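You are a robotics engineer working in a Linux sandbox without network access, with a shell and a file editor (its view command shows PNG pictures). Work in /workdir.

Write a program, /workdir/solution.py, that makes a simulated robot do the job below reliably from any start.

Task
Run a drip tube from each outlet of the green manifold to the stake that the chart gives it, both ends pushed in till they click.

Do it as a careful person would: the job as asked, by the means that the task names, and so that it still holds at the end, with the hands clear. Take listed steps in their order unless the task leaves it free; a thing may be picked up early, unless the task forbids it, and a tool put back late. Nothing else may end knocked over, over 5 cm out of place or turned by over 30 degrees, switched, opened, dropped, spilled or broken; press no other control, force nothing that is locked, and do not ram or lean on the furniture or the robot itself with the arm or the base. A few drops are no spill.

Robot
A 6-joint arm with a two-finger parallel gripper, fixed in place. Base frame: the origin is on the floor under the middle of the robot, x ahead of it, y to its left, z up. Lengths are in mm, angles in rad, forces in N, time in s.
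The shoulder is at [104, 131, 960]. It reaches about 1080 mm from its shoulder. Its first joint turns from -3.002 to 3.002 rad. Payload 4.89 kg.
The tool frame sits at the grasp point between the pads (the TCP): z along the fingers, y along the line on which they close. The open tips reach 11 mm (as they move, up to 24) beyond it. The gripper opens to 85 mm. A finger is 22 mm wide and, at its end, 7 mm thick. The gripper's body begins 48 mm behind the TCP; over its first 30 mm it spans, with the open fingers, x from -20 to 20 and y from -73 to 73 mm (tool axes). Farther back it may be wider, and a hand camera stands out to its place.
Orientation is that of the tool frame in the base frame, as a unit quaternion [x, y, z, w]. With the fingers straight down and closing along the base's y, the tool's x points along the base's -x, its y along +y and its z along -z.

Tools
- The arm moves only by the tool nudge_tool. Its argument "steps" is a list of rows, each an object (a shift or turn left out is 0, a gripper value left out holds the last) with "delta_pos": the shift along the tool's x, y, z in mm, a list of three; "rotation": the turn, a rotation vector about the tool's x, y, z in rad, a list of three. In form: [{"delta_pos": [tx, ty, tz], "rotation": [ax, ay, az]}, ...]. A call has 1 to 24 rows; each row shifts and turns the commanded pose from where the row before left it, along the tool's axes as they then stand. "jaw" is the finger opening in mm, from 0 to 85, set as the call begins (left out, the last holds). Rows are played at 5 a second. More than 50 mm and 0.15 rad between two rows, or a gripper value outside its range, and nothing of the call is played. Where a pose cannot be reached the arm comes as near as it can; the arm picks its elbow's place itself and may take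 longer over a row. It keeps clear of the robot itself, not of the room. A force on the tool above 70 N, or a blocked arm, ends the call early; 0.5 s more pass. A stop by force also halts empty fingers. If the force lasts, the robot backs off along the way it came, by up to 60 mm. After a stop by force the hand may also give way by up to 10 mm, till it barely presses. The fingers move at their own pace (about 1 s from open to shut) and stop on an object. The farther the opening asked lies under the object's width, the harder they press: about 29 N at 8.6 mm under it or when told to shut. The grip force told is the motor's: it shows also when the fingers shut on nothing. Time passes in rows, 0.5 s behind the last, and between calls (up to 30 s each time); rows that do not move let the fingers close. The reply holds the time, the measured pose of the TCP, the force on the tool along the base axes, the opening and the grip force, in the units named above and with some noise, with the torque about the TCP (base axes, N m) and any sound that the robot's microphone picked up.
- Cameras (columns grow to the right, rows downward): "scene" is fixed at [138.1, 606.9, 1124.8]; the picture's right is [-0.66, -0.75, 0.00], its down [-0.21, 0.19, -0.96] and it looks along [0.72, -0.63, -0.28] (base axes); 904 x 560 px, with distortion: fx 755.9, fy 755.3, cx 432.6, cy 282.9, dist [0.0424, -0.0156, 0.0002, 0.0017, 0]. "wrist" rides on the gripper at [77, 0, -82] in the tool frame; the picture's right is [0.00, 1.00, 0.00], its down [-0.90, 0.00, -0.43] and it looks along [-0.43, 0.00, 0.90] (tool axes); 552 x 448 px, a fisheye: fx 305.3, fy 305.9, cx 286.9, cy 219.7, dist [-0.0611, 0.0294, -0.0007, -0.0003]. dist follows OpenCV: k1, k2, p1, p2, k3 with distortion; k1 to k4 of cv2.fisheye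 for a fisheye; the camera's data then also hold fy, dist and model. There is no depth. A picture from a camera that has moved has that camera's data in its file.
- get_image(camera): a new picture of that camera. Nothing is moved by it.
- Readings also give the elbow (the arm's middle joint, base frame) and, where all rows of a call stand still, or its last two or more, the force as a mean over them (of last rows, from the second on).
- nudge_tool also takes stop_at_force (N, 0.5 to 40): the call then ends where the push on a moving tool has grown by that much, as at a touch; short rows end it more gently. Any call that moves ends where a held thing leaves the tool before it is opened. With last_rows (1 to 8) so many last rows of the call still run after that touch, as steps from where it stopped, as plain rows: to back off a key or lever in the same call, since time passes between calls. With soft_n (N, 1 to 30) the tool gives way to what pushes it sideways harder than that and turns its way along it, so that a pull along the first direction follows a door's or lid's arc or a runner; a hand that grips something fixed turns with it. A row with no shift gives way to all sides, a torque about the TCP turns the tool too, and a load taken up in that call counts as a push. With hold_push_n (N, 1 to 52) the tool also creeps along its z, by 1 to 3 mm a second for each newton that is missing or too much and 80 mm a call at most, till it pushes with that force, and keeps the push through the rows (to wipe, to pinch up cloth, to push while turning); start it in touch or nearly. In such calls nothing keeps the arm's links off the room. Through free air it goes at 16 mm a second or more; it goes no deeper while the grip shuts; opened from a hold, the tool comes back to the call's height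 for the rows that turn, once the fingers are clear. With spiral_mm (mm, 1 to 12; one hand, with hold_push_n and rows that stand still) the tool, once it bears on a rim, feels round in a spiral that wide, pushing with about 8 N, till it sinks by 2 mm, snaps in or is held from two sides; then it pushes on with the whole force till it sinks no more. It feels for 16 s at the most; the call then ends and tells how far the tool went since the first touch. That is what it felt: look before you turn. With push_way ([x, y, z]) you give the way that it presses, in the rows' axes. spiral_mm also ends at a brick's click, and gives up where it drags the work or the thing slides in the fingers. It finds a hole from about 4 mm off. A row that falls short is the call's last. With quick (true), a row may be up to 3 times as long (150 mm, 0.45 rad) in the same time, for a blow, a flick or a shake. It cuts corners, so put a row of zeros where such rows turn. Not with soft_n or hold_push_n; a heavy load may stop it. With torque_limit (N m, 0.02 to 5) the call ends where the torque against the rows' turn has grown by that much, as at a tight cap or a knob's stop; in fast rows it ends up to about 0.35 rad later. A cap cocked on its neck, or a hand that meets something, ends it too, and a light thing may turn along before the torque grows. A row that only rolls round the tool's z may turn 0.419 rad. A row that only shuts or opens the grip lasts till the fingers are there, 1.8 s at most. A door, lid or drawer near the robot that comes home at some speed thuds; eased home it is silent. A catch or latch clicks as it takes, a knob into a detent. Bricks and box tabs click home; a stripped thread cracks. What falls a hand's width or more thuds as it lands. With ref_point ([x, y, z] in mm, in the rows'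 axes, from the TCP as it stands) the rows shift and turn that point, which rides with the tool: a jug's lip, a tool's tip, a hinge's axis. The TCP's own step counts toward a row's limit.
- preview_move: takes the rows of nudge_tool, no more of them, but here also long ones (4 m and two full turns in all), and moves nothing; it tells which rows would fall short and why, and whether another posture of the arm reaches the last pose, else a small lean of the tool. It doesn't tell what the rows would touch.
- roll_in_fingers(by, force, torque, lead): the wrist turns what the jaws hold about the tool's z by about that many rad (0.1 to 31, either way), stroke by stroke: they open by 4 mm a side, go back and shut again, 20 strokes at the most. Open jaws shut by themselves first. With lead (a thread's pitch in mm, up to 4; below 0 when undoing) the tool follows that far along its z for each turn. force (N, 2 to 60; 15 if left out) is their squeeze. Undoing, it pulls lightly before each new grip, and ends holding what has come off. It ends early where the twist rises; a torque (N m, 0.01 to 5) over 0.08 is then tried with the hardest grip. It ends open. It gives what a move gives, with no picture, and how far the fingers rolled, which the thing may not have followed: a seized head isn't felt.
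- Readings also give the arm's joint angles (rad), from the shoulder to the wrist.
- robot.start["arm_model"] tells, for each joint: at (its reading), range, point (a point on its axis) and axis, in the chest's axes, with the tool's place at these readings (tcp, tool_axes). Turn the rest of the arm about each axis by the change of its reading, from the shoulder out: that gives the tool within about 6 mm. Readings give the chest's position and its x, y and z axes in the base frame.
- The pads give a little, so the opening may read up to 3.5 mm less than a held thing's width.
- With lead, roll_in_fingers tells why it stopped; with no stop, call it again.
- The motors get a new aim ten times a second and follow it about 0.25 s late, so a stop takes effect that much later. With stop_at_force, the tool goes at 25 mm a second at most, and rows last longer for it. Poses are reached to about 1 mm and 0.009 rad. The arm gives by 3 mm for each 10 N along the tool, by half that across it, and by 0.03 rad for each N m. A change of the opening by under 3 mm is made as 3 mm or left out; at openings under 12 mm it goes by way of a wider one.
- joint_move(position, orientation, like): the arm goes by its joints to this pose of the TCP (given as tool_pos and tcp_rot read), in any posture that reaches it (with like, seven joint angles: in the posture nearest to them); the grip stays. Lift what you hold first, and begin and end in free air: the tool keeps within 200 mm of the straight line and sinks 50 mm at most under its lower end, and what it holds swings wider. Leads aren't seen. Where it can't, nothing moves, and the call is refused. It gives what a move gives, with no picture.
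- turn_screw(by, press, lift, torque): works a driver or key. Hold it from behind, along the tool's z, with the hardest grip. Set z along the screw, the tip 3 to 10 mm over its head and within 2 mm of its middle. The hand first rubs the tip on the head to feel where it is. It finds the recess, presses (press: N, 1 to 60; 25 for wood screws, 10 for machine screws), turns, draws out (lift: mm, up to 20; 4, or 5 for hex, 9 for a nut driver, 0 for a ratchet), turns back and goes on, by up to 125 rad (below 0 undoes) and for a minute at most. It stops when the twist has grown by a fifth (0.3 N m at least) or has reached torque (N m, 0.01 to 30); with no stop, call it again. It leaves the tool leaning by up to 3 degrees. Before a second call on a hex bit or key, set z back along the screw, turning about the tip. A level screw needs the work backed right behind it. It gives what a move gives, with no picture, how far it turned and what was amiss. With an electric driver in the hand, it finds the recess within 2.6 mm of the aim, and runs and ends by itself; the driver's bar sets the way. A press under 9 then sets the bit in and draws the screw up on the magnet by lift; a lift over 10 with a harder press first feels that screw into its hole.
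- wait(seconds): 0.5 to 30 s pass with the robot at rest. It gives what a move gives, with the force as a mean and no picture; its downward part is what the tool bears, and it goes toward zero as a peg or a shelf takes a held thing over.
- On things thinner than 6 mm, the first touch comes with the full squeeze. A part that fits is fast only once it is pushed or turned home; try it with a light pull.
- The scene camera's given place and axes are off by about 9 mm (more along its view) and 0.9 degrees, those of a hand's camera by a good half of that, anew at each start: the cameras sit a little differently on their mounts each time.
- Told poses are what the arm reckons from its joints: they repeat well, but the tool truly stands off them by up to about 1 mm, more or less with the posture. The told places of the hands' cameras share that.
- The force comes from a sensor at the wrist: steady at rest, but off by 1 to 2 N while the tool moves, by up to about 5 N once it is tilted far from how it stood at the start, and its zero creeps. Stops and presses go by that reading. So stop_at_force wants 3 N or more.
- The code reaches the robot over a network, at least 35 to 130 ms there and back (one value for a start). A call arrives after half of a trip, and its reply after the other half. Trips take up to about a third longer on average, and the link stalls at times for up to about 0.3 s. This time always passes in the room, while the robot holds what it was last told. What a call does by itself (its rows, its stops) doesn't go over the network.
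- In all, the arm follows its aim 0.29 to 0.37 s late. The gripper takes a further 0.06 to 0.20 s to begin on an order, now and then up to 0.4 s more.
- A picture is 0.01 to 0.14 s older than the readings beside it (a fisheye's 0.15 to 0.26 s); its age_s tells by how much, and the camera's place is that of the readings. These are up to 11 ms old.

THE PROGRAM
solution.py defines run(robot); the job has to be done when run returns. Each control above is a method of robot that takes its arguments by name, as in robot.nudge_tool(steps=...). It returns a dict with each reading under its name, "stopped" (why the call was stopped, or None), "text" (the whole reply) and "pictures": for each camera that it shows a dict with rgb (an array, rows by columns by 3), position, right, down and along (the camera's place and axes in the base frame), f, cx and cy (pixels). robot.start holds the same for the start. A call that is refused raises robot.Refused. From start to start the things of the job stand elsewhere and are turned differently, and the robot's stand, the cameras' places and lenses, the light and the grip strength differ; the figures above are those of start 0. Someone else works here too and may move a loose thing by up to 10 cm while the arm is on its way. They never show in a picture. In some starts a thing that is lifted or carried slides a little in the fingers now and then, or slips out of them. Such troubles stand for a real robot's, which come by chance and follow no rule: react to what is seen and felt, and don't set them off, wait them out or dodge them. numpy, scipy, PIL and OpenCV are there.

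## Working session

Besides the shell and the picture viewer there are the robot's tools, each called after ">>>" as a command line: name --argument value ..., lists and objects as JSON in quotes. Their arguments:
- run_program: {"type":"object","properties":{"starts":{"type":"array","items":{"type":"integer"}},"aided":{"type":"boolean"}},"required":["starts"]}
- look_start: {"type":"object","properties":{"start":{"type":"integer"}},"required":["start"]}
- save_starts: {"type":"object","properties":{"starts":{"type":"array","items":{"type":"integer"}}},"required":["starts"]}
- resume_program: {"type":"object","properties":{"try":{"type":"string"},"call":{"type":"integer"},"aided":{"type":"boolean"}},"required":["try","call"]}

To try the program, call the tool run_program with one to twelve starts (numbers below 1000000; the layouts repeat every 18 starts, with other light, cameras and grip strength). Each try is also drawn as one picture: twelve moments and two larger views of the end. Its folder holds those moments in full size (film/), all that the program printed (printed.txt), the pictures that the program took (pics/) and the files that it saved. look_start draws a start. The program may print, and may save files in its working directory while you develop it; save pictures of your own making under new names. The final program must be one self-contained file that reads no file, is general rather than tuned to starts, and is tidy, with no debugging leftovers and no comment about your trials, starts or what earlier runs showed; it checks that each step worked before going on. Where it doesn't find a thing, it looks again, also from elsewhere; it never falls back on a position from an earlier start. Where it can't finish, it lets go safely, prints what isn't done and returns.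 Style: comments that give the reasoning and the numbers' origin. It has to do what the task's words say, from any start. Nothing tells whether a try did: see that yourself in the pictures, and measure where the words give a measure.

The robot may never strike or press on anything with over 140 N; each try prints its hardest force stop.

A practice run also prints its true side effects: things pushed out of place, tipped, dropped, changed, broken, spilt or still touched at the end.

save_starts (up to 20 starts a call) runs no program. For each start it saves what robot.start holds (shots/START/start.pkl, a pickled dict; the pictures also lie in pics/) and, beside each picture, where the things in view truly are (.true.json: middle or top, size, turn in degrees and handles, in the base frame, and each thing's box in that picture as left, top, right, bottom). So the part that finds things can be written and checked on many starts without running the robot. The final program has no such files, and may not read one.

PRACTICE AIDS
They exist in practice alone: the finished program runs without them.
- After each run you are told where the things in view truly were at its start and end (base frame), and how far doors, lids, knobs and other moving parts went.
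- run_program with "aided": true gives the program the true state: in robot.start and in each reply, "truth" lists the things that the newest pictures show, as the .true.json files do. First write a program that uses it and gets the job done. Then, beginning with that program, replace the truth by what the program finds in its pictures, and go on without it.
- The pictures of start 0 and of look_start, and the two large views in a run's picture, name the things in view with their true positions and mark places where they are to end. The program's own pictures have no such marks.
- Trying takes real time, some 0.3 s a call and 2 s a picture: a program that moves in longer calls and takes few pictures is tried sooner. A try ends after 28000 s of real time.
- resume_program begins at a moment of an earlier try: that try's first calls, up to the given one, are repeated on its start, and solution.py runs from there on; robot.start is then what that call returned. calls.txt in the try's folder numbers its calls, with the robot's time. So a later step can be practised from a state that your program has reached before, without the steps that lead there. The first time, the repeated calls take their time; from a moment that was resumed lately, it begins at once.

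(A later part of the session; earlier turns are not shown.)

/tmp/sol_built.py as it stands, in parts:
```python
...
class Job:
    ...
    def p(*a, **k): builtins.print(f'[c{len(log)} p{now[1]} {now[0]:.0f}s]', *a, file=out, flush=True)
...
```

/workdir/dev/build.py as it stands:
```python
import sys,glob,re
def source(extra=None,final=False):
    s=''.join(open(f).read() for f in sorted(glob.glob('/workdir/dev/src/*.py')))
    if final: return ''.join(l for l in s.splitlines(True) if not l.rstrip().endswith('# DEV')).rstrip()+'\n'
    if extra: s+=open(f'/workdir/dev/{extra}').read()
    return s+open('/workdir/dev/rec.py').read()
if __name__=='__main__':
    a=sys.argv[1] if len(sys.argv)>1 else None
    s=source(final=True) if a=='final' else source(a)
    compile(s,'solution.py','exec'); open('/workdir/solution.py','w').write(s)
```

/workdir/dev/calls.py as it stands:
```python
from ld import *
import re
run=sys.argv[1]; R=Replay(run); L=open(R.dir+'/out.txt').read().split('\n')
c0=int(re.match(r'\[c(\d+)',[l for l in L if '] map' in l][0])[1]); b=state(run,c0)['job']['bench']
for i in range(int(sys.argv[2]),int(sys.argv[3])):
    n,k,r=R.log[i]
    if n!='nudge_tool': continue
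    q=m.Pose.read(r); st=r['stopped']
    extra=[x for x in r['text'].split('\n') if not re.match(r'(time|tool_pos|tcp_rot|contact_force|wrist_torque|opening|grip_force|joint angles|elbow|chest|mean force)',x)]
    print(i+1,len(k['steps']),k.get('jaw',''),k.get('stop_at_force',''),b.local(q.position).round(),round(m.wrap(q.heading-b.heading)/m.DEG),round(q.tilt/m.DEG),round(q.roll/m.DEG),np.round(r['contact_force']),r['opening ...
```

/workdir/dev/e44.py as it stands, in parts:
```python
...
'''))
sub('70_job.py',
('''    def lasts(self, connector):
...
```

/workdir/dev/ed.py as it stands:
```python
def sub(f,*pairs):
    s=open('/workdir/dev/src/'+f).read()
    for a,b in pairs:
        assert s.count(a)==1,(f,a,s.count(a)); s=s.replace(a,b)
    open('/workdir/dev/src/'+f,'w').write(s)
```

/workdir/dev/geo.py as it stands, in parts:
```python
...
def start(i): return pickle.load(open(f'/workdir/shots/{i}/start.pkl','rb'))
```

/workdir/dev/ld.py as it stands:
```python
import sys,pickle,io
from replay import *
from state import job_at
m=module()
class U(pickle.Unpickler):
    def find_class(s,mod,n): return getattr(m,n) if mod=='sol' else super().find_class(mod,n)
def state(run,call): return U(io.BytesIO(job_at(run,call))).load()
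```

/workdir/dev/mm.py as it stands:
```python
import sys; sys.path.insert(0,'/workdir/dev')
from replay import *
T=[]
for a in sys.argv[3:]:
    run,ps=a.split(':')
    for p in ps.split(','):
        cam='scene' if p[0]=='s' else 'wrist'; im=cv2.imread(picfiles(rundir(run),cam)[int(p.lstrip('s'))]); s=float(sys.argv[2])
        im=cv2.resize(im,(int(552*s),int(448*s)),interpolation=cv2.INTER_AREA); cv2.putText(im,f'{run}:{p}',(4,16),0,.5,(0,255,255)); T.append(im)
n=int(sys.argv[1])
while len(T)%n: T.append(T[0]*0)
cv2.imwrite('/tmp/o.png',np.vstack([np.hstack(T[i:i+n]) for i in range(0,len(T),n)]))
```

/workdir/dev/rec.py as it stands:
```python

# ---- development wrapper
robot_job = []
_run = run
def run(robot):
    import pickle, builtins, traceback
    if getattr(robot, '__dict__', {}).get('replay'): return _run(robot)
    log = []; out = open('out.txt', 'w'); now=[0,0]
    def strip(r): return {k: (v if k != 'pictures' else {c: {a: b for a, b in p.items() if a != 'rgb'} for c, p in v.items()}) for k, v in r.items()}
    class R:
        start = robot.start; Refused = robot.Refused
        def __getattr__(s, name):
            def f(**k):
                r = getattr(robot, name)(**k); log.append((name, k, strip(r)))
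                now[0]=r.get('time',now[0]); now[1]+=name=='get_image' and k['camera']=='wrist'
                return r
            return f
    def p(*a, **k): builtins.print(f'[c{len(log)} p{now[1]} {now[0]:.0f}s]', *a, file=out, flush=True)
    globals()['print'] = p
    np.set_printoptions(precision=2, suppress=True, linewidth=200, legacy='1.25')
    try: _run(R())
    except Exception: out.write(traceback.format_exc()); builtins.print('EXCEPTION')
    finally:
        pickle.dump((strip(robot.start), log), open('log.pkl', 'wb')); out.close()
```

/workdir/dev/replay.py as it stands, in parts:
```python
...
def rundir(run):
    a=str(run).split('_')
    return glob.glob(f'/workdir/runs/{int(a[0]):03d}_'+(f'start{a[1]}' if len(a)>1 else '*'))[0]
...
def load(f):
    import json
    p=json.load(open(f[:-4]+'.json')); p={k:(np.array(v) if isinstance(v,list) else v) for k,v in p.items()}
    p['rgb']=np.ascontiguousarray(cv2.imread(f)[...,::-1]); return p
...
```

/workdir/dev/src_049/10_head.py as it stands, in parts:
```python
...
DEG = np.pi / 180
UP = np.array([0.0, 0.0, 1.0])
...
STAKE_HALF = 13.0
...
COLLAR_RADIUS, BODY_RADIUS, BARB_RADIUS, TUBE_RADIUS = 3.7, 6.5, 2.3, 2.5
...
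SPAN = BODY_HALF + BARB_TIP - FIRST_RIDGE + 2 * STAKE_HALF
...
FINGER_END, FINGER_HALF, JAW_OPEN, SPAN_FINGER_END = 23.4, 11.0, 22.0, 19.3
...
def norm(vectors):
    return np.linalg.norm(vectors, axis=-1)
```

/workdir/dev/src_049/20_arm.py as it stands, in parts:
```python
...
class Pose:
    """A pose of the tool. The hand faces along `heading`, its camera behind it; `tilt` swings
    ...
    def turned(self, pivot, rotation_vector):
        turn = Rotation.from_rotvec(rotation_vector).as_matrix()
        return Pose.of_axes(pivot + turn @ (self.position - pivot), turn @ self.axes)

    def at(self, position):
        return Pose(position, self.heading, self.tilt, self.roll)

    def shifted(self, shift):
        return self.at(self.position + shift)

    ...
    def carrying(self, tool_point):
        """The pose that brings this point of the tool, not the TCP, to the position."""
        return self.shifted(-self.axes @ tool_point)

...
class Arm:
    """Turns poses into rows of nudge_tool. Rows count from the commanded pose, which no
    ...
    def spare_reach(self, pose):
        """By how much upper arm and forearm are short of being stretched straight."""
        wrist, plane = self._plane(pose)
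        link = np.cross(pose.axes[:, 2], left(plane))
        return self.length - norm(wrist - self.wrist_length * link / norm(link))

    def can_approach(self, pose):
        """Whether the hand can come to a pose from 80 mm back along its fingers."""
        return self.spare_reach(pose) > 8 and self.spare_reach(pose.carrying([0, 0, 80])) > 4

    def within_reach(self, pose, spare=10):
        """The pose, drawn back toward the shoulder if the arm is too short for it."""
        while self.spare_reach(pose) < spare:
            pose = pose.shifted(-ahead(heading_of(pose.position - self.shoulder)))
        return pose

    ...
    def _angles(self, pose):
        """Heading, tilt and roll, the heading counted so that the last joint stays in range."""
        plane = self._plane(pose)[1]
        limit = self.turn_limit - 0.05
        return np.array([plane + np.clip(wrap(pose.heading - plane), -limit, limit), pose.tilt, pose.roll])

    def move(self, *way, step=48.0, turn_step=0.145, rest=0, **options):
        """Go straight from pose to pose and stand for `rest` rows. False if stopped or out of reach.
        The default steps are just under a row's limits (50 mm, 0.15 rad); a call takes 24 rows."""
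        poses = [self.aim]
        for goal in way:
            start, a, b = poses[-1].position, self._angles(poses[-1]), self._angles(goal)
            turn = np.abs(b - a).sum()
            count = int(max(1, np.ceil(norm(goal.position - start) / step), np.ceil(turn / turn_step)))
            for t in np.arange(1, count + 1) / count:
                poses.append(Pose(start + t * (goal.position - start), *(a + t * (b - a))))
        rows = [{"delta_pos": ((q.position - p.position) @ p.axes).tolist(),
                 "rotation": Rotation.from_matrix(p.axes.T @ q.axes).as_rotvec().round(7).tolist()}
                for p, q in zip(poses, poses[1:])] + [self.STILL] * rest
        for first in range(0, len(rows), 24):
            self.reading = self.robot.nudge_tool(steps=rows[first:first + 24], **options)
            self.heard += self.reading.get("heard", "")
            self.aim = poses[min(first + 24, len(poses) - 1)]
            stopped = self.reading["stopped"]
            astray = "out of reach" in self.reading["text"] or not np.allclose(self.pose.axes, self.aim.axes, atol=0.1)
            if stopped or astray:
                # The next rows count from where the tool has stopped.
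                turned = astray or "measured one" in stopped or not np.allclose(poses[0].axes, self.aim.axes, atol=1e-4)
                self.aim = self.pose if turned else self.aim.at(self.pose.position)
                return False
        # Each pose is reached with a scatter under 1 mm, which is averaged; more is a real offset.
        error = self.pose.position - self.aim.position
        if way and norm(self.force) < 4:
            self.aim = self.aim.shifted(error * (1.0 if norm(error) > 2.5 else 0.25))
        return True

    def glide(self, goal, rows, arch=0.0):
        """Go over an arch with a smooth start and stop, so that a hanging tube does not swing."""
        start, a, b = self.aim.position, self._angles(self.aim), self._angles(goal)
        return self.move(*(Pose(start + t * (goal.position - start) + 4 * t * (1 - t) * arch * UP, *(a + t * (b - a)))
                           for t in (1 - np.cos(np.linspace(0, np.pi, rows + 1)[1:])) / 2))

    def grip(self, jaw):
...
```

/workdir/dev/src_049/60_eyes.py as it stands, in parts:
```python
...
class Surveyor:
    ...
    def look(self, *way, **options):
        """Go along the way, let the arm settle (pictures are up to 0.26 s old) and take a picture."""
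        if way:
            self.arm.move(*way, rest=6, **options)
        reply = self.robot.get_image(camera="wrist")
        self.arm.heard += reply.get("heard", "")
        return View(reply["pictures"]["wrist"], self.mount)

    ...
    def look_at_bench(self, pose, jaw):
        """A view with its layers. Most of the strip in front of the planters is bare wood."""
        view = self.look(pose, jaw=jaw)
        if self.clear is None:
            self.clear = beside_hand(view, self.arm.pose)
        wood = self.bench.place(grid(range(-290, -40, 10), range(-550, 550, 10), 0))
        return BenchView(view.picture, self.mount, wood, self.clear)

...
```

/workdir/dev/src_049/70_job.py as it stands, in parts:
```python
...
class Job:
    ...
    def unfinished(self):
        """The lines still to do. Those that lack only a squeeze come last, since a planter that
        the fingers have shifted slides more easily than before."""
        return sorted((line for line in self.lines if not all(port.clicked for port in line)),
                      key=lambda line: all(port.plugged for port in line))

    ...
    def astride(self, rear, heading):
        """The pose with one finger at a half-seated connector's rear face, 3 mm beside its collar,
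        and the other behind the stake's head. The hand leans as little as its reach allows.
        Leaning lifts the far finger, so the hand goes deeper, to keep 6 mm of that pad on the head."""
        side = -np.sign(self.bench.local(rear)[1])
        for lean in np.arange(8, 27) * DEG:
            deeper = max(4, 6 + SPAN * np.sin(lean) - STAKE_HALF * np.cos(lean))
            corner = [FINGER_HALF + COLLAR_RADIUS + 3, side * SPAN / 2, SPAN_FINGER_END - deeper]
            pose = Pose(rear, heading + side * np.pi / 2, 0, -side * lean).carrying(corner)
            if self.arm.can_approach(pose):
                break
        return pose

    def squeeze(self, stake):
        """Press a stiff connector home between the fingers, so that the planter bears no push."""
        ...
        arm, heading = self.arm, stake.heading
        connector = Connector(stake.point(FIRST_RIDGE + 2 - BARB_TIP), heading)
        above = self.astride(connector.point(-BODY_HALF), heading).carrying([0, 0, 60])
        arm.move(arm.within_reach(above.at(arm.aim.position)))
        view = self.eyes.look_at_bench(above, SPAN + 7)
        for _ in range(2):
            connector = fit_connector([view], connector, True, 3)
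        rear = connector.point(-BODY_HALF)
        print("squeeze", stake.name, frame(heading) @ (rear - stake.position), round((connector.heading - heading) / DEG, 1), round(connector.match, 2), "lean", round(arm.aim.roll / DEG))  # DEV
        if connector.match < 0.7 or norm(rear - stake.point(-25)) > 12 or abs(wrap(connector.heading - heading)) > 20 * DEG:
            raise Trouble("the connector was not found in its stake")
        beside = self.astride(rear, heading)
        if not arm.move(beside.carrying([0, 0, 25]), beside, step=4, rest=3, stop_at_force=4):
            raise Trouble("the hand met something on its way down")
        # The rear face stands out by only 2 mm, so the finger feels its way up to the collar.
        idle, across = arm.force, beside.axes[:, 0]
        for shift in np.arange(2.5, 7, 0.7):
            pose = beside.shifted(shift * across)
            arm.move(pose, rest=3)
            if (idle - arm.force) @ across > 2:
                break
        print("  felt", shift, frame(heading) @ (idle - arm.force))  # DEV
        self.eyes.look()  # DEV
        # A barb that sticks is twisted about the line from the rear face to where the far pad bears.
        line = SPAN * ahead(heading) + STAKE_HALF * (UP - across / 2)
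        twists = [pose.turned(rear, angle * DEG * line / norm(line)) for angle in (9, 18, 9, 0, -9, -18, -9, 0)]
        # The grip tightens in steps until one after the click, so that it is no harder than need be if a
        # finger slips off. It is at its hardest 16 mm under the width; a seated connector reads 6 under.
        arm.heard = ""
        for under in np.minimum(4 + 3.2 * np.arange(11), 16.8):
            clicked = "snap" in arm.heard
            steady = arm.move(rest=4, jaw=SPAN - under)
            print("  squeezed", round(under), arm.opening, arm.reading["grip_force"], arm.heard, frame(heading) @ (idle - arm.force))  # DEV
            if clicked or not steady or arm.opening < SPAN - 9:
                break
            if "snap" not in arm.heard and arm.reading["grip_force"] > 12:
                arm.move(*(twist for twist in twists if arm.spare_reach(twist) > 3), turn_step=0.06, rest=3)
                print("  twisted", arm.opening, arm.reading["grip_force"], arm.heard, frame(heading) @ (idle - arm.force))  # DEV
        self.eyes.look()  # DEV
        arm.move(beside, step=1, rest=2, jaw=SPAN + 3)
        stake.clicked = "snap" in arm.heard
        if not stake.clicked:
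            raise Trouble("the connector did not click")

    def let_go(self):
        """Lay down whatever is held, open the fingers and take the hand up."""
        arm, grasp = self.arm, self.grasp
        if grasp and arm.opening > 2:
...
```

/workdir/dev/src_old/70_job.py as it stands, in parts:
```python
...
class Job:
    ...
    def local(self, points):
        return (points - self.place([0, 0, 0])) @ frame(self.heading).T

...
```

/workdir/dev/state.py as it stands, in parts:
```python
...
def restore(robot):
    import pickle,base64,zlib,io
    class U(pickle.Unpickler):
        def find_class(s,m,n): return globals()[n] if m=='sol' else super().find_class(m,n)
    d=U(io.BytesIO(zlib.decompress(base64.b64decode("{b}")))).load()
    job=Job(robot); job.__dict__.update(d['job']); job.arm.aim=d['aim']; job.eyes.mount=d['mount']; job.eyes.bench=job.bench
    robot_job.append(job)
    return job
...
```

```bash
cd /workdir/dev; python3 mm.py 3 1.0 49_149:183,184,185,206,207,228 >/dev/null; python3 calls.py 49_149 987 1001 0 | cut -c1-120; grep -A1 "c910 \|c1075 " ../runs/049_start149/out.txt | grep " log" | cut -c1-1500
```

```text
988 19  4 [ 25. 325. 116.] -85 0 23 [1. 0. 1.] 62.1 [0.3 1.2 0.  0.5 2.1 1.7 1.9] 
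989 4   [ 25. 328. 116.] -85 0 23 [ 1. -0. -0.] 62.1 [0.3 1.3 0.  0.4 2.1 1.7 1.9] 
990 4   [ 24. 329. 117.] -85 0 23 [ 1. -0.  0.] 62.1 [0.3 1.3 0.  0.4 2.1 1.7 1.9] 
991 4   [ 24. 329. 117.] -85 0 23 [ 2. -0. -0.] 62.1 [0.3 1.3 0.  0.4 2.1 1.7 1.9] 
992 4   [ 24. 330. 116.] -85 0 23 [ 2. -2.  1.] 61.5 [0.3 1.3 0.  0.4 2.1 1.7 1.9] 
993 4   [ 24. 331. 116.] -85 1 23 [-1. -2.  0.] 62.1 [0.3 1.3 0.  0.4 2.1 1.7 1.9] 
995 4 50.2  [ 24. 331. 117.] -85 1 22 [-1. -2.  0.] 54.0 [0.3 1.3 0.  0.4 2.1 1.7 1.8] 
996 20   [ 24. 331. 118.] -85 0 22 [ 4. -2. -0.] 53.1 [0.3 1.3 0.  0.4 2.1 1.7 1.9] 
997 4 47.0  [ 25. 331. 118.] -85 0 22 [ 2. -4.  1.] 52.8 [0.3 1.3 0.  0.4 2.1 1.7 1.8] 
998 20   [ 25. 331. 119.] -86 0 23 [6. 0. 2.] 48.0 [0.3 1.3 0.  0.4 2.1 1.7 1.9] 
999 4 43.800000000000004  [ 26. 331. 120.] -86 1 23 [ 9. -0.  4.] 44.7 [0.3 1.3 0.  0.4 2.1 1.7 1.9] 
1001 8 57.2  [ 25. 326. 117.] -85 0 23 [ 1.  0. -0.] 57.6 [0.3 1.2 0.  0.5 2.1 1.7 1.9] 
[c910 p162 2362s]   log [(-2.0, 0, -2.1, 0.2, 0.6, 0.6, 0.1, 0.6), (-1.2, 0, -1.0, 0.5, 0.7, 0.9, 0.1, 0.1), (-0.4, 0, 0.1, -0.1, 0.6, 0.9, 0.2, -0.1), (0.4, 0, 0.7, 0.6, 0.6, 0.8, 0.4, 0.3), (1.2, 0, 1.5, -0.1, 0.4, 0.6, 0.2, 0.4), (2.0, 0, 1.7, 0.5, 0.2, 1.7, 0.6, 1.2), (2.8, 0, 2.4, 0.4, -0.4, 2.3, -1.8, 2.4), (3.6, 0, 3.1, 0.1, -0.2, 3.0, -0.8, 2.4), (3.7, 1, 3.8, 0.3, -0.4, 0.8, 0.3, 3.7), (4.4, 1, 4.6, 0.5, -0.5, 0.7, -1.2, 0.3), (5.1, 1, 4.9, 0.5, -0.6, 3.4, 0.4, 0.0), (5.4, 1, 6.1, 0.6, -0.4, -0.2, -1.0, 0.4), (6.1, 1, 6.4, 0.7, -0.4, 0.3, -1.6, 0.4), (6.8, 1, 6.5, 0.7, -0.4, 5.3, -0.3, -0.4), (6.4, 1, 6.5, 0.6, -0.5, 3.3, 0.2, -0.5), (6.9, 1, 6.5, 0.7, -0.4, 5.9, -0.6, -0.6), (6.8, 1, 6.4, 0.3, -0.6, 5.2, -0.6, -0.3), (7.2, 1, 6.5, 0.3, -0.6, 5.9, 0.1, -0.1), (7.5, 1, 6.9, 0.3, -0.6, 5.4, -0.2, 0.2), (8.2, 1, 7.1, 0.6, -0.6, 5.9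, -1.2, 0.1), (8.9, 1, 7.5, 0.7, -0.5, 7.8, -0.1, -0.6), (9.3, 1, 8.1, 0.7, -0.5, 7.1, -0.6, 0.1), (10.0, 1, 8.6, 0.9, -0.4, 7.9, -1.3, -0.1), (10.7, 1, 9.0, 1.3, -0.6, 7.7, -1.5, 0.0), (11.4, 1, 9.6, 1.6, -0.4, 7.6, -1.0, 0.5), (12.1, 1, 10.2, 1.8, -0.3, 7.7, -1.5, 0.3), (12.8, 1, 10.8, 1.8, -0.4, 10.9, -1.7, 0.2), (13.5, 1, 11.7, 1.7, -0.2, 7.5, -3.0, 0.7)] # -18 14
[c1075 p197 2743s]   log [(-2.0, 0, -1.9, -0.4, -0.1, 0.2, 0.2, 0.3), (-1.2, 0, -0.4, -0.3, -0.2, 0.1, 0.5, 0.2), (-0.4, 0, -0.4, -0.3, -0.2, 0.1, 0.5, 0.2), (0.4, 0, 0.7, 0.0, -0.1, 0.1, 0.9, 0.6), (1.2, 0, 1.7, -0.4, -0.1, 0.6, 0.3, 0.4), (2.0, 0, 2.2, 0.4, -0.3, 0.8, 0.2, 1.4), (2.8, 0, 2.5, 0.3, -0.9, 2.5, -1.3, 1.8), (3.1, 1, 3.0, 0.3, -1.0, 3.2, -1.2, 2.2), (3.4, 1, 3.5, 0.4, -1.2, 1.4, -0.2, 3.1), (4.0, 1, 4.2, 0.1, -0.4, 0.6, 0.6, 1.0), (4.7, 1, 4.9, 0.2, -0.3, 2.6, 1.7, -0.4), (5.2, 1, 5.1, 0.2, -0.3, 0.9, 0.5, 0.1), (5.9, 1, 6.3, 0.1, -0.3, 0.3, 0.2, 0.2), (6.6, 1, 7.1, 0.2, -0.3, 0.6, 0.1, -0.5), (7.3, 1, 7.5, 0.1, -0.3, 0.4, -0.6, 0.2), (8.0, 1, 7.7, 0.2, -0.4, 3.3, 1.6, 0.2), (8.3, 1, 7.8, 0.3, -0.3, 3.2, 1.5, 0.0), (8.8, 1, 8.6, 0.4, -0.5, 4.7, 0.6, -0.3), (9.0, 1, 8.9, 0.6, -0.4, 3.5, -0.2, -1.1), (9.7, 1, 9.7, 0.7, -0.4, 2.8, -0.3, 0.1), (10.4, 1, 9.9, 0.8, -0.3, 2.7, -0.7, -0.0), (11.1, 1, 10.5, 1.2, -0.4, 5.0, -2.3, -0.4), (11.8, 1, 11.5, 1.5, -0.3, 3.2, -0.6, -0.4), (12.5, 1, 12.4, 1.7, -0.4, 3.0, -1.3, -0.3)] # -18 14
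```

View /tmp/o.png

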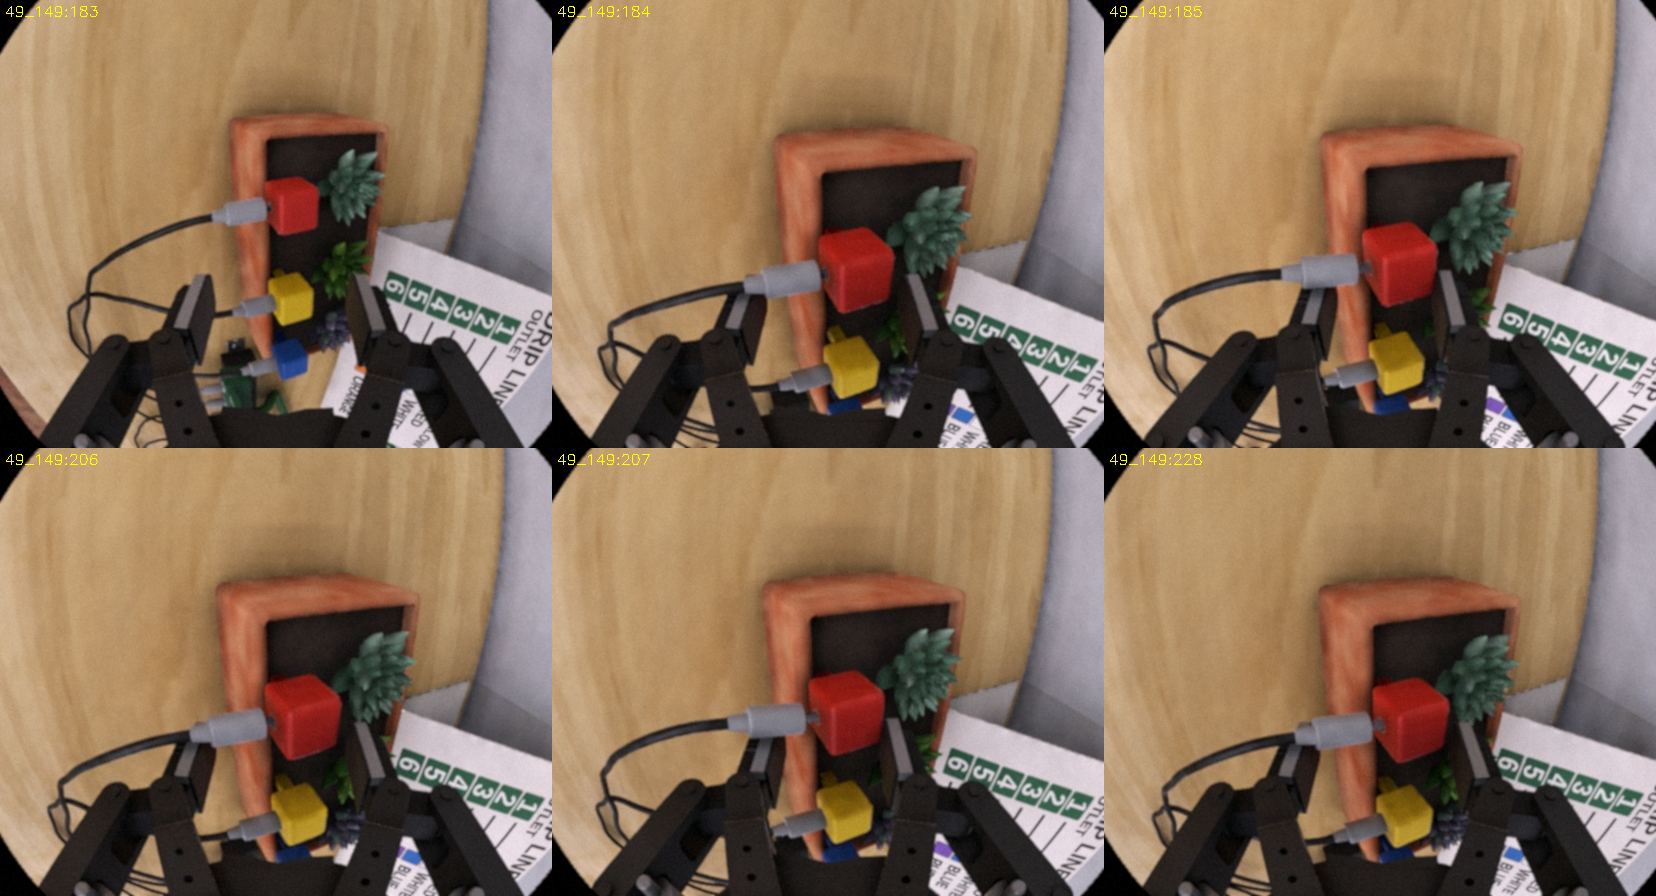

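```bash
cd /workdir/dev; cat > t_astr.py <<'E'
import pickle,types,sys,numpy as np
from replay import *
from build import source
m=types.ModuleType('sol'); sys.modules['sol']=m; exec(source(final=True),m.__dict__); globals().update(m.__dict__)
st=pickle.load(open(rundir('49_149')+'/log.pkl','rb'))[0]
class R: start=st
arm=Arm(R)
for pos,h in (((940,405,842),0),((965,420,842),-5),((870,-300,842),-4),((830,-440,832),-10),((875,482,835),-5)):
  rear=np.array(pos,float); heading=h*DEG; side=-np.sign(pos[1]-60); out=[]
  for tilt in (0,-10,-20,-25,-30,-35):
    for lean in np.arange(0,35)*DEG:
        deeper = max(4, 6 + SPAN * np.sin(lean) - STAKE_HALF * np.cos(lean))
        corner = [FINGER_HALF + COLLAR_RADIUS + 3, side * SPAN / 2, SPAN_FINGER_END - deeper]
        pose = Pose(rear, heading + side * np.pi / 2, tilt*DEG, -side * lean).carrying(corner)
        if arm.can_approach(pose): break
    out.append((tilt,round(lean/DEG),round(arm.spare_reach(pose)),round(arm.spare_reach(pose.carrying([0,0,80])))))
  print(pos,out)
E
python3 t_astr.py; grep -h "\] squeeze the" ../runs/04*/out.txt | awk '{print $NF}' | sort -n | uniq -c | tr '\n' ';'
```

```text
(940, 405, 842) [(0, 24, 11, 29), (-10, 19, 10, 27), (-20, 15, 8, 25), (-25, 14, 10, 27), (-30, 13, 11, 28), (-35, 11, 8, 25)]
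(965, 420, 842) [(0, 34, 5, 36), (-10, 29, 10, 42), (-20, 23, 8, 39), (-25, 21, 8, 39), (-30, 20, 10, 41), (-35, 18, 8, 39)]
(870, -300, 842) [(0, 1, 23, 6), (-10, 0, 30, 17), (-20, 0, 41, 30), (-25, 0, 45, 36), (-30, 0, 48, 42), (-35, 0, 52, 46)]
(830, -440, 832) [(0, 4, 16, 5), (-10, 1, 17, 7), (-20, 0, 26, 19), (-25, 0, 31, 26), (-30, 0, 35, 32), (-35, 0, 39, 38)]
(875, 482, 835) [(0, 17, 9, 14), (-10, 10, 9, 13), (-20, 4, 9, 15), (-25, 1, 9, 15), (-30, 0, 16, 24), (-35, 0, 25, 37)]
     21 -8;     13 4;     17 8;      2 9;      2 10;      2 14;      3 15;      1 17;      2 22;      2 23;      2 24;      3 26;
```

```bash
cd /workdir/dev; python3 - <<'E'
from ed import sub
sub('70_job.py',
('''        and the other behind the stake's head. The hand leans as little as its reach allows.
        Leaning lifts the far finger, so the hand goes deeper, to keep 6 mm of that pad on the head."""
        side = -np.sign(self.bench.local(rear)[1])
        for lean in np.arange(8, 27) * DEG:
            deeper = max(4, 6 + SPAN * np.sin(lean) - STAKE_HALF * np.cos(lean))
            corner = [FINGER_HALF + COLLAR_RADIUS + 3, side * SPAN / 2, SPAN_FINGER_END - deeper]
            pose = Pose(rear, heading + side * np.pi / 2, 0, -side * lean).carrying(corner)
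''','''        and the other behind the stake's head. Leaning gains reach, but beyond 20 degrees the finger
        slips off that face, so the hand also tilts round the connector, by up to 24 degrees.
        Leaning lifts the far finger, so the hand goes deeper, to keep 6 mm of that pad on the head."""
        side = -np.sign(self.bench.local(rear)[1])
        for more in range(19):
            lean, tilt = (8 + more) * DEG, -4 * min(more, 6) * DEG
            deeper = max(4, 6 + SPAN * np.sin(lean) - STAKE_HALF * (np.cos(lean) - np.sin(tilt) / 2))
            corner = [FINGER_HALF + COLLAR_RADIUS + 3, side * SPAN / 2, SPAN_FINGER_END - deeper]
            pose = Pose(rear, heading + side * np.pi / 2, tilt, -side * lean).carrying(corner)
'''),
('''        twists = [pose.turned(rear, angle * DEG * line / norm(line)) for angle in (9, 18, 9, 0, -9, -18, -9, 0)]
''','''        twists = [pose.turned(rear, angle * DEG * line / norm(line)) for angle in (9, 18, 9, 0, -9, -18, -9, 0)]
        twists = [twist for twist in twists if arm.spare_reach(twist) > 3 and twist.tilt > -35 * DEG]
'''),
('''                arm.move(*(twist for twist in twists if arm.spare_reach(twist) > 3), turn_step=0.06, rest=3)
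''','''                arm.move(*twists, turn_step=0.06, rest=3)
'''),
('''        arm.move(beside, step=1, rest=2, jaw=SPAN + 3)
        stake.clicked = "snap" in arm.heard
        if not stake.clicked:
''','''        stake.clicked = "snap" in arm.heard
        # A finger that has slipped on beside the body would drag it out as it opens, so it gives way first.
        if arm.opening < SPAN - 9:
            arm.move(beside, step=1)
        arm.move(beside, step=1, rest=2, jaw=SPAN + 3)
        if not stake.clicked:
'''),
('''"lean", round(arm.aim.roll / DEG))  # DEV''','''"tilt", round(arm.aim.tilt / DEG), "lean", round(arm.aim.roll / DEG))  # DEV'''))
E
cat > exp_sq4.py <<'E'
def run(robot):
    job=restore(robot)
    lines=job.unfinished()[::-1]
    for k,(o,s) in enumerate(lines):
        if k==2:
            real=job.arm.can_approach
            job.arm.can_approach=lambda p: p.tilt<-23*DEG and real(p)
        try: job.squeeze(s)
        except Trouble as t: print('TROUBLE',t)
        job.let_go()
E
time python3 state.py 49_149 927 exp_sq4.py
```

```text
101734
real	3m27.217s
user	3m25.762s
sys	0m0.906s
```

>>> resume_program --try "049_start149" --call 927

```text
start 149: the program ran to its end; ended at 2494 s after 51 calls; force stops 0; side effects: none; picture: runs/050_start149/film.png
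truly, at the start (base frame, mm): drip tube middle [711.0, 43.0, 743.0]; tube connector middle [719.0, 269.0, 746.0], turned -175.0 degrees; tube connector middle [662.0, -182.0, 747.0], turned 155.0 degrees; drip tube middle [842.0, 226.0, 745.0]; tube connector middle [782.0, 448.0, 747.0], turned 20.0 degrees; tube connector middle [860.0, 4.0, 747.0], turned 167.0 degrees; drip tube middle [684.0, 36.0, 746.0]; tube connector middle [761.0, 232.0, 747.0], turned -64.0 degrees; tube connector middle [696.0, -178.0, 747.0], turned -132.0 degrees; drip tube middle [783.0, 120.0, 743.0]; tube connector middle [742.0, 338.0, 746.0], turned 166.0 degrees; tube connector middle [746.0, -104.0, 746.0], turned 146.0 degrees; drip tube middle [854.0, 53.0, 745.0]; tube connector middle [941.0, 264.0, 746.0], turned -30.0 degrees; tube connector middle [821.0, -172.0, 747.0], turned 179.0 degrees; drip tube middle [847.0, 112.0, 745.0]
truly, at the end (base frame, mm): drip tube middle [821.0, 262.0, 779.0]; tube connector middle [905.0, 155.0, 780.0], turned 74.0 degrees; tube connector middle [950.0, 333.0, 842.0], turned -102.0 degrees; drip tube middle [831.0, 270.0, 789.0]; tube connector middle [902.0, 119.0, 780.0], turned -94.0 degrees; tube connector middle [949.0, 405.0, 841.0], turned -91.0 degrees; drip tube middle [782.0, -25.0, 775.0]; tube connector middle [900.0, 83.0, 780.0], turned -91.0 degrees; tube connector middle [859.0, -135.0, 842.0], turned -98.0 degrees; drip tube middle [823.0, 169.0, 778.0]; tube connector middle [896.0, 48.0, 780.0], turned 78.0 degrees; tube connector middle [953.0, 261.0, 842.0], turned -109.0 degrees; drip tube middle [768.0, -142.0, 797.0]; tube connector middle [890.0, -24.0, 780.0], turned 86.0 degrees; tube connector middle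 [851.0, -279.0, 842.0], turned 87.0 degrees; drip tube middle [769.0, -92.0, 784.0]
```

```bash
cd /workdir/dev; cat ../runs/050*/out.txt | cut -c1-150
```

```text
[c2 p1 2398s] heads 0.47
[c2 p1 2398s] planter [0.-1.j 0.-1.j 0.-1.j] 0.0
[c5 p2 2402s] squeeze the stake of line 2 [-30.42  -0.88   0.  ] 0.9 0.97 tilt 11 lean 4
[c6 p2 2404s] TROUBLE the hand met something on its way down
[c8 p3 2407s] heads 0.46
[c8 p3 2407s] planter [-1.+0.j -1.+0.j -1.+0.j] 0.0
[c11 p4 2410s] squeeze the stake of line 1 [-27.89  -0.26   0.  ] -0.3 0.97 tilt 10 lean 5
[c12 p4 2412s] TROUBLE the hand met something on its way down
[c14 p5 2417s] heads 0.43
[c14 p5 2417s] planter [0.+0.j 0.+0.j 0.+0.j] 0.0
[c17 p6 2424s] squeeze the stake of line 6 [-27.9    1.81   0.  ] -2.2 0.97 tilt -24 lean -14
[c23 p6 2436s]   felt 5.300000000000001 [-1.29 -2.2   1.18]
[c25 p7 2438s]   squeezed 4 51.9 8.2  [ 3.97 -4.06  1.81]
[c26 p7 2440s]   squeezed 7 50.1 14.8 snap [ 2.65 -4.64  1.53]
[c27 p7 2446s]   squeezed 10 49.5 26.7 snap [-0.13 -4.43  0.8 ]
[c34 p9 2458s] heads 0.43
[c34 p9 2458s] planter [-1.3-0.2j -0. -0.2j  1.2-0.3j] 1.0
[c37 p10 2465s] squeeze the stake of line 5 [-25.61   2.28   0.  ] -3.0 0.97 tilt -24 lean -14
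[c43 p10 2478s]   felt 5.300000000000001 [ 0.96 -2.94  1.34]
[c45 p11 2480s]   squeezed 4 51.6 5.6  [ 4.38 -3.6   1.16]
[c46 p11 2481s]   squeezed 7 50.4 13.4 snap [ 2.9  -3.81  0.88]
[c47 p11 2488s]   squeezed 10 50.1 30.8 snap [ 1.8  -5.29  1.25]
```

```bash
cd /workdir/dev; python3 - <<'E'
import pickle,numpy as np
np.set_printoptions(precision=2,suppress=True)
st,log=pickle.load(open('../runs/050_start149/log.pkl','rb'))
for i,(n,k,r) in enumerate(log[:13],1):
    if n!='get_image': print(i,n,len(k['steps']),r['tool_pos'],r.get('joint angles'),r['stopped'],'|',r['text'][:330].replace('\n',' ') if i in(3,4,6) else '')
E
sed -n '/def astride/,/def let_go/p' src/70_job.py
```

```text
1 nudge_tool 18 [926.2, 337.6, 1002.0] [0.267, 0.948, 0.0, 0.693, 2.058, 1.721, 0.316] None | 
3 nudge_tool 18 [924.6, 337.4, 1002.0] [0.253, 1.218, 0.0, 0.066, 1.487, 1.669, 0.749] None | time: 2400.8 tool_pos: [924.6, 337.4, 1002.0] tcp_rot: [0.249, 0.962, 0.006, 0.112] contact_force: [1.5, 0.1, 0.3] wrist_torque: [0.07, 0.2, -0.03] opening: 22.5 grip_force: 0.2 joint angles: [0.253, 1.218, 0.0, 0.066, 1.487, 1.669, 0.749] elbow: [444.0, 106.0, 1107.0] out of reach, approached as far as the arm can: row 6 (row 6
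4 nudge_tool 20 [924.0, 337.0, 997.8] [0.248, 1.241, 0.0, 0.026, 1.459, 1.653, 0.78] None | time: 2402.3 tool_pos: [924.0, 337.0, 997.8] tcp_rot: [0.265, 0.958, 0.012, 0.104] contact_force: [1.1, 0.1, 0.3] wrist_torque: [0.06, 0.14, -0.03] opening: 61.5 grip_force: 0.0 joint angles: [0.248, 1.241, 0.0, 0.026, 1.459, 1.653, 0.78] elbow: [448.0, 105.9, 1098.0] out of reach, approached as far as the arm can: row 1 (row 1:
6 nudge_tool 24 [923.5, 337.3, 993.9] [0.244, 1.241, 0.0, 0.031, 1.459, 1.639, 0.808] None | time: 2403.6 tool_pos: [923.5, 337.3, 993.9] tcp_rot: [0.279, 0.955, 0.018, 0.097] contact_force: [1.4, 0.5, 0.2] wrist_torque: [-0.01, 0.18, -0.05] opening: 61.5 grip_force: 0.1 joint angles: [0.244, 1.241, 0.0, 0.031, 1.459, 1.639, 0.808] elbow: [448.1, 104.0, 1098.1] out of reach, approached as far as the arm can: row 2 (row 
7 nudge_tool 12 [925.4, 336.1, 1003.6] [0.265, 0.946, 0.0, 0.689, 2.046, 1.719, 0.323] None | 
9 nudge_tool 17 [921.6, 334.5, 1002.5] [0.255, 1.21, 0.0, 0.077, 1.48, 1.684, 0.866] None | 
10 nudge_tool 17 [922.4, 330.4, 994.5] [0.243, 1.236, 0.0, 0.04, 1.45, 1.658, 0.946] None | 
12 nudge_tool 24 [925.5, 326.0, 975.4] [0.227, 1.237, 0.0, 0.077, 1.47, 1.62, 1.072] None | 
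13 nudge_tool 18 [826.6, -205.7, 1003.1] [-0.483, 0.55, 0.0, 1.382, 2.335, 1.405, -0.367] None | 
    def astride(self, rear, heading):
        """The pose with one finger at a half-seated connector's rear face, 3 mm beside its collar,
        and the other behind the stake's head. Leaning gains reach, but beyond 20 degrees the finger
        slips off that face, so the hand also tilts round the connector, by up to 24 degrees.
        Leaning lifts the far finger, so the hand goes deeper, to keep 6 mm of that pad on the head."""
        side = -np.sign(self.bench.local(rear)[1])
        for more in range(19):
            lean, tilt = (8 + more) * DEG, -4 * min(more, 6) * DEG
            deeper = max(4, 6 + SPAN * np.sin(lean) - STAKE_HALF * (np.cos(lean) - np.sin(tilt) / 2))
            corner = [FINGER_HALF + COLLAR_RADIUS + 3, side * SPAN / 2, SPAN_FINGER_END - deeper]
            pose = Pose(rear, heading + side * np.pi / 2, tilt, -side * lean).carrying(corner)
            if self.arm.can_approach(pose):
                break
        return pose

    def squeeze(self, stake):
        """Press a stiff connector home between the fingers, so that the planter bears no push."""
        self.eyes.follow_planter(self.bench.side(stake))
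        arm, heading = self.arm, stake.heading
        connector = Connector(stake.point(FIRST_RIDGE + 2 - BARB_TIP), heading)
        above = self.astride(connector.point(-BODY_HALF), heading).carrying([0, 0, 60])
        arm.move(arm.within_reach(above.at(arm.aim.position)))
        view = self.eyes.look_at_bench(above, SPAN + 7)
        for _ in range(2):
            connector = fit_connector([view], connector, True, 3)
        rear = connector.point(-BODY_HALF)
        print("squeeze", stake.name, frame(heading) @ (rear - stake.position), round((connector.heading - heading) / DEG, 1), round(connector.match, 2), "tilt", round(arm.aim.tilt / DEG), "lean", round(arm.aim.roll / DEG))  # DEV
        if connector.match < 0.7 or norm(rear - stake.point(-25)) > 12 or abs(wrap(connector.heading - heading)) > 20 * DEG:
            raise Trouble("the connector was not found in its stake")
        beside = self.astride(rear, heading)
        if not arm.move(beside.carrying([0, 0, 25]), beside, step=4, rest=3, stop_at_force=4):
            raise Trouble("the hand met something on its way down")
        # The rear face stands out by only 2 mm, so the finger feels its way up to the collar.
        idle, across = arm.force, beside.axes[:, 0]
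        for shift in np.arange(2.5, 7, 0.7):
            pose = beside.shifted(shift * across)
            arm.move(pose, rest=3)
            if (idle - arm.force) @ across > 2:
                break
        print("  felt", shift, frame(heading) @ (idle - arm.force))  # DEV
        self.eyes.look()  # DEV
        # A barb that sticks is twisted about the line from the rear face to where the far pad bears.
        line = SPAN * ahead(heading) + STAKE_HALF * (UP - across / 2)
        twists = [pose.turned(rear, angle * DEG * line / norm(line)) for angle in (9, 18, 9, 0, -9, -18, -9, 0)]
        twists = [twist for twist in twists if arm.spare_reach(twist) > 3 and twist.tilt > -35 * DEG]
        # The grip tightens in steps until one after the click, so that it is no harder than need be if a
        # finger slips off. It is at its hardest 16 mm under the width; a seated connector reads 6 under.
        arm.heard = ""
        for under in np.minimum(4 + 3.2 * np.arange(11), 16.8):
            clicked = "snap" in arm.heard
            steady = arm.move(rest=4, jaw=SPAN - under)
            print("  squeezed", round(under), arm.opening, arm.reading["grip_force"], arm.heard, frame(heading) @ (idle - arm.force))  # DEV
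            if clicked or not steady or arm.opening < SPAN - 9:
                break
            if "snap" not in arm.heard and arm.reading["grip_force"] > 12:
                arm.move(*twists, turn_step=0.06, rest=3)
                print("  twisted", arm.opening, arm.reading["grip_force"], arm.heard, frame(heading) @ (idle - arm.force))  # DEV
        self.eyes.look()  # DEV
        stake.clicked = "snap" in arm.heard
        # A finger that has slipped on beside the body would drag it out as it opens, so it gives way first.
        if arm.opening < SPAN - 9:
            arm.move(beside, step=1)
        arm.move(beside, step=1, rest=2, jaw=SPAN + 3)
        if not stake.clicked:
            raise Trouble("the connector did not click")

    def let_go(self):
```

```bash
cd /workdir/dev; python3 - <<'E'
import pickle,glob,re,numpy as np
for d in sorted(glob.glob('/workdir/runs/04[3-9]_*')):
    try: st,log=pickle.load(open(d+'/log.pkl','rb'))
    except Exception: continue
    c=[i for i,(n,k,r) in enumerate(log,1) if 'out of reach' in r.get('text','')]
    if c: print(d.split('/')[-1],c[:12],len(c))
E
python3 calls.py 49_155 538 548 0 | cut -c1-110; python3 mm.py 4 0.8 49_155:114,115,123,124 49_131:104,105,112,113 >/dev/null
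```

```text
043_start71 [938, 940, 942, 943, 944] 5
045_start113 [883] 1
048_start131 [880] 1
048_start133 [879, 880, 882, 897, 898, 900, 915, 916, 918, 933, 934, 936] 39
048_start149 [876] 1
540 9 22.0  [-160.  341.  174.] 86 0 0 [ 0. -0.  0.] 21.9 [ 0.4  0.8  0.   1.1  1.9  1.6 -1.2] 
542 18 22.0  [-227.  375.  177.] 0 12 -1 [ 0. -0.  1.] 21.9 [0.5 0.6 0.  1.4 2.2 1.7 0.4] 
544 9 22.0  [-227.  255.  179.] 0 12 -1 [0. 0. 1.] 21.9 [0.3 0.5 0.  1.6 2.3 1.6 0.3] 
546 11 22.0  [-215.  333.  165.] 57 -15 0 [-0. -1.  1.] 21.9 [ 0.5  0.8  0.   1.   1.6  1.7 -0.6] 
547 5   [-220.  325.   78.] 57 -15 0 [ 1. -1.  1.] 21.9 [ 0.4  0.9  0.   1.2  1.8  1.7 -0.6] 
548 10  6 [-226.  315.   38.] 57 -15 0 [ 0. -1.  3.] 22.4 [ 0.4  0.9  0.   1.2  1.9  1.7 -0.6] 
```

View /tmp/o.png

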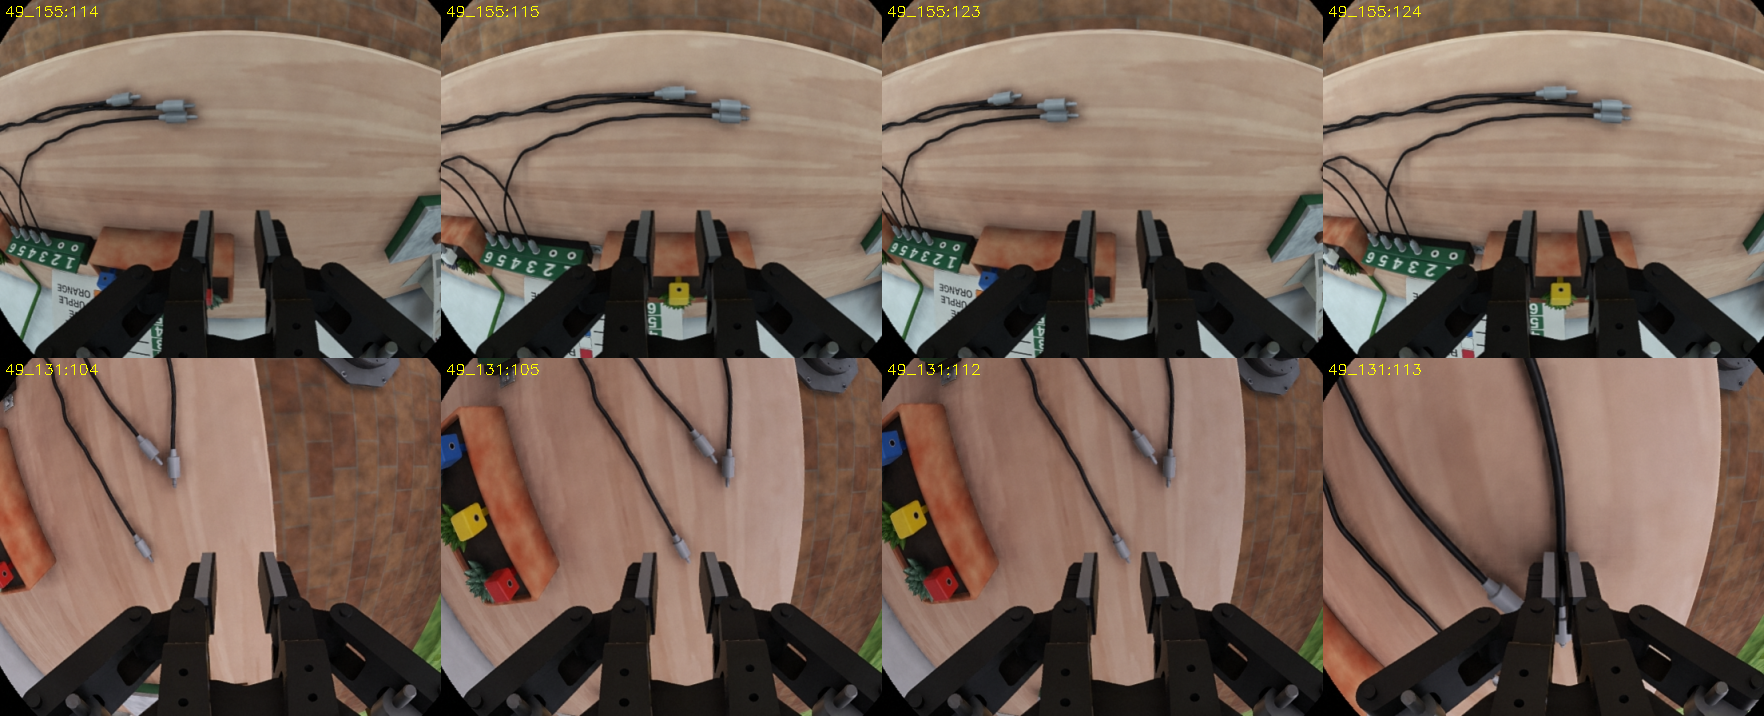

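```bash
cd /workdir/dev; python3 - <<'E'
from ed import sub
sub('20_arm.py',
('''    def move(self, *way, step=48.0, turn_step=0.145, rest=0, **options):
''','''    def _between(self, start, goal, shares):
        """The poses at these shares of the straight way from one pose to another."""
        a, b = self._angles(start), self._angles(goal)
        return [Pose(start.position + t * (goal.position - start.position), *(a + t * (b - a))) for t in shares]

    def way_to(self, goal):
        """A way through free air. It bends inward where the hand, part way through its turn, would not reach."""
        straight = self._between(self.aim, goal, np.arange(1, 8) / 8)
        return [self.within_reach(pose) for pose in straight if self.spare_reach(pose) < 4] + [goal]

    def move(self, *way, step=48.0, turn_step=0.145, rest=0, **options):
'''),
('''            start, a, b = poses[-1].position, self._angles(poses[-1]), self._angles(goal)
            turn = np.abs(b - a).sum()
            count = int(max(1, np.ceil(norm(goal.position - start) / step), np.ceil(turn / turn_step)))
            for t in np.arange(1, count + 1) / count:
                poses.append(Pose(start + t * (goal.position - start), *(a + t * (b - a))))
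''','''            start = poses[-1]
            turn = np.abs(self._angles(goal) - self._angles(start)).sum()
            count = int(max(1, np.ceil(norm(goal.position - start.position) / step), np.ceil(turn / turn_step)))
            poses += self._between(start, goal, np.arange(1, count + 1) / count)
'''),
('''        start, a, b = self.aim.position, self._angles(self.aim), self._angles(goal)
        return self.move(*(Pose(start + t * (goal.position - start) + 4 * t * (1 - t) * arch * UP, *(a + t * (b - a)))
                           for t in (1 - np.cos(np.linspace(0, np.pi, rows + 1)[1:])) / 2))
''','''        shares = (1 - np.cos(np.linspace(0, np.pi, rows + 1)[1:])) / 2
        return self.move(*(pose.shifted(4 * t * (1 - t) * arch * UP)
                           for pose, t in zip(self._between(self.aim, goal, shares), shares)))
'''))
sub('60_eyes.py',
('''        view = self.look(pose, jaw=jaw)
''','''        view = self.look(*self.arm.way_to(pose), jaw=jaw)
'''))
sub('70_job.py',
('''        arm.move(arm.within_reach(above.at(arm.aim.position)))
''','''        arm.move(*arm.way_to(arm.within_reach(above.at(arm.aim.position))))
'''))
E
cat > exp_sq4.py <<'E'
def run(robot):
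    job=restore(robot)
    for k,(o,s) in enumerate(job.unfinished()[::-1]):
        try: job.squeeze(s)
        except Trouble as t: print('TROUBLE',t)
        job.let_go()
E
python3 state.py 49_149 927 exp_sq4.py; grep "inspect\|map\|\] B " ../runs/049_start155/out.txt | awk -F'[c ]' '$2>=520 && $2<=660' | cut -c1-220
```

```text
102097
[c537 p111 1448s] map snap [(-246, 255, 6, 92, 0.94), (-226, -144, 6, -89, 0.93), (-255, -201, 6, -104, 0.93), (-222, 315, 6, 86, 0.7), (-232, 314, 6, 91, 0.63)]
[c537 p111 1448s] B (array([-222.,  315.,    6.]), 86) [ 2.29 32.95 41.61]
[c541 p113 1468s] inspect [-223.01  313.03   16.97] -37.7 0.63 [-1.19 -2.23 10.47]
[c545 p115 1476s] inspect [-227.75  313.99    9.15] -19.2 0.63 [-5.97 -1.5   2.65]
[c560 p120 1504s] map snap [(-246, 255, 6, 92, 0.94), (-226, -144, 6, -89, 0.94), (-255, -201, 6, -104, 0.93), (-222, 316, 6, 86, 0.71), (-232, 313, 6, 93, 0.62)]
[c560 p120 1504s] B (array([-222.,  316.,    6.]), 86) [ 2.01 32.53 42.21]
[c564 p122 1524s] inspect [-223.    312.86   17.38] -36.6 0.62 [-1.35 -2.71 10.88]
[c568 p124 1532s] inspect [-227.61  314.16    9.72] -14.6 0.64 [-6.01 -1.62  3.22]
[c583 p129 1560s] map snap [(-226, -144, 6, -89, 0.94), (-246, 255, 6, 92, 0.94), (-255, -201, 6, -104, 0.93), (-221, 316, 6, 87, 0.72), (-232, 314, 6, 91, 0.65)]
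[c583 p129 1560s] B (array([-221.,  316.,    6.]), 87) [ 2.25 32.81 42.35]
[c587 p131 1580s] inspect [-223.01  313.05   17.05] -35.7 0.66 [-1.43 -2.64 10.55]
[c591 p133 1588s] inspect [-227.47  313.73    9.19] -23.1 0.6 [-5.92 -2.17  2.69]
[c606 p138 1618s] map snap [(-246, 255, 6, 92, 0.94), (-226, -145, 6, -89, 0.94), (-255, -201, 6, -104, 0.94), (-24, -239, 2, -159, 0.78), (-221, 315, 6, 87, 0.74), (-233, 313, 6, 90, 0.65)]
[c606 p138 1618s] B (array([-221.,  315.,    6.]), 87) [ 2.32 33.23 42.01]
[c610 p140 1639s] inspect [-223.    313.31   15.36] -36.8 0.64 [-1.44 -2.08  8.86]
[c614 p142 1646s] inspect [-226.64  314.03    8.55] -14.4 0.64 [-5.1  -1.52  2.05]
[c635 p149 1688s] map snap [(-286, 248, 6, 114, 0.95), (-225, -144, 6, -88, 0.94), (-255, -201, 6, -104, 0.93), (-284, 311, 6, 121, 0.87), (-298, 304, 6, 116, 0.73)]
[c635 p149 1688s] B (array([-284.,  311.,    6.]), 121) [ 2.22  5.34 12.04]
[c639 p151 1709s] inspect [-283.32  311.18    7.27] -2.0 0.82 [ 0.41 -0.01  0.77]
```

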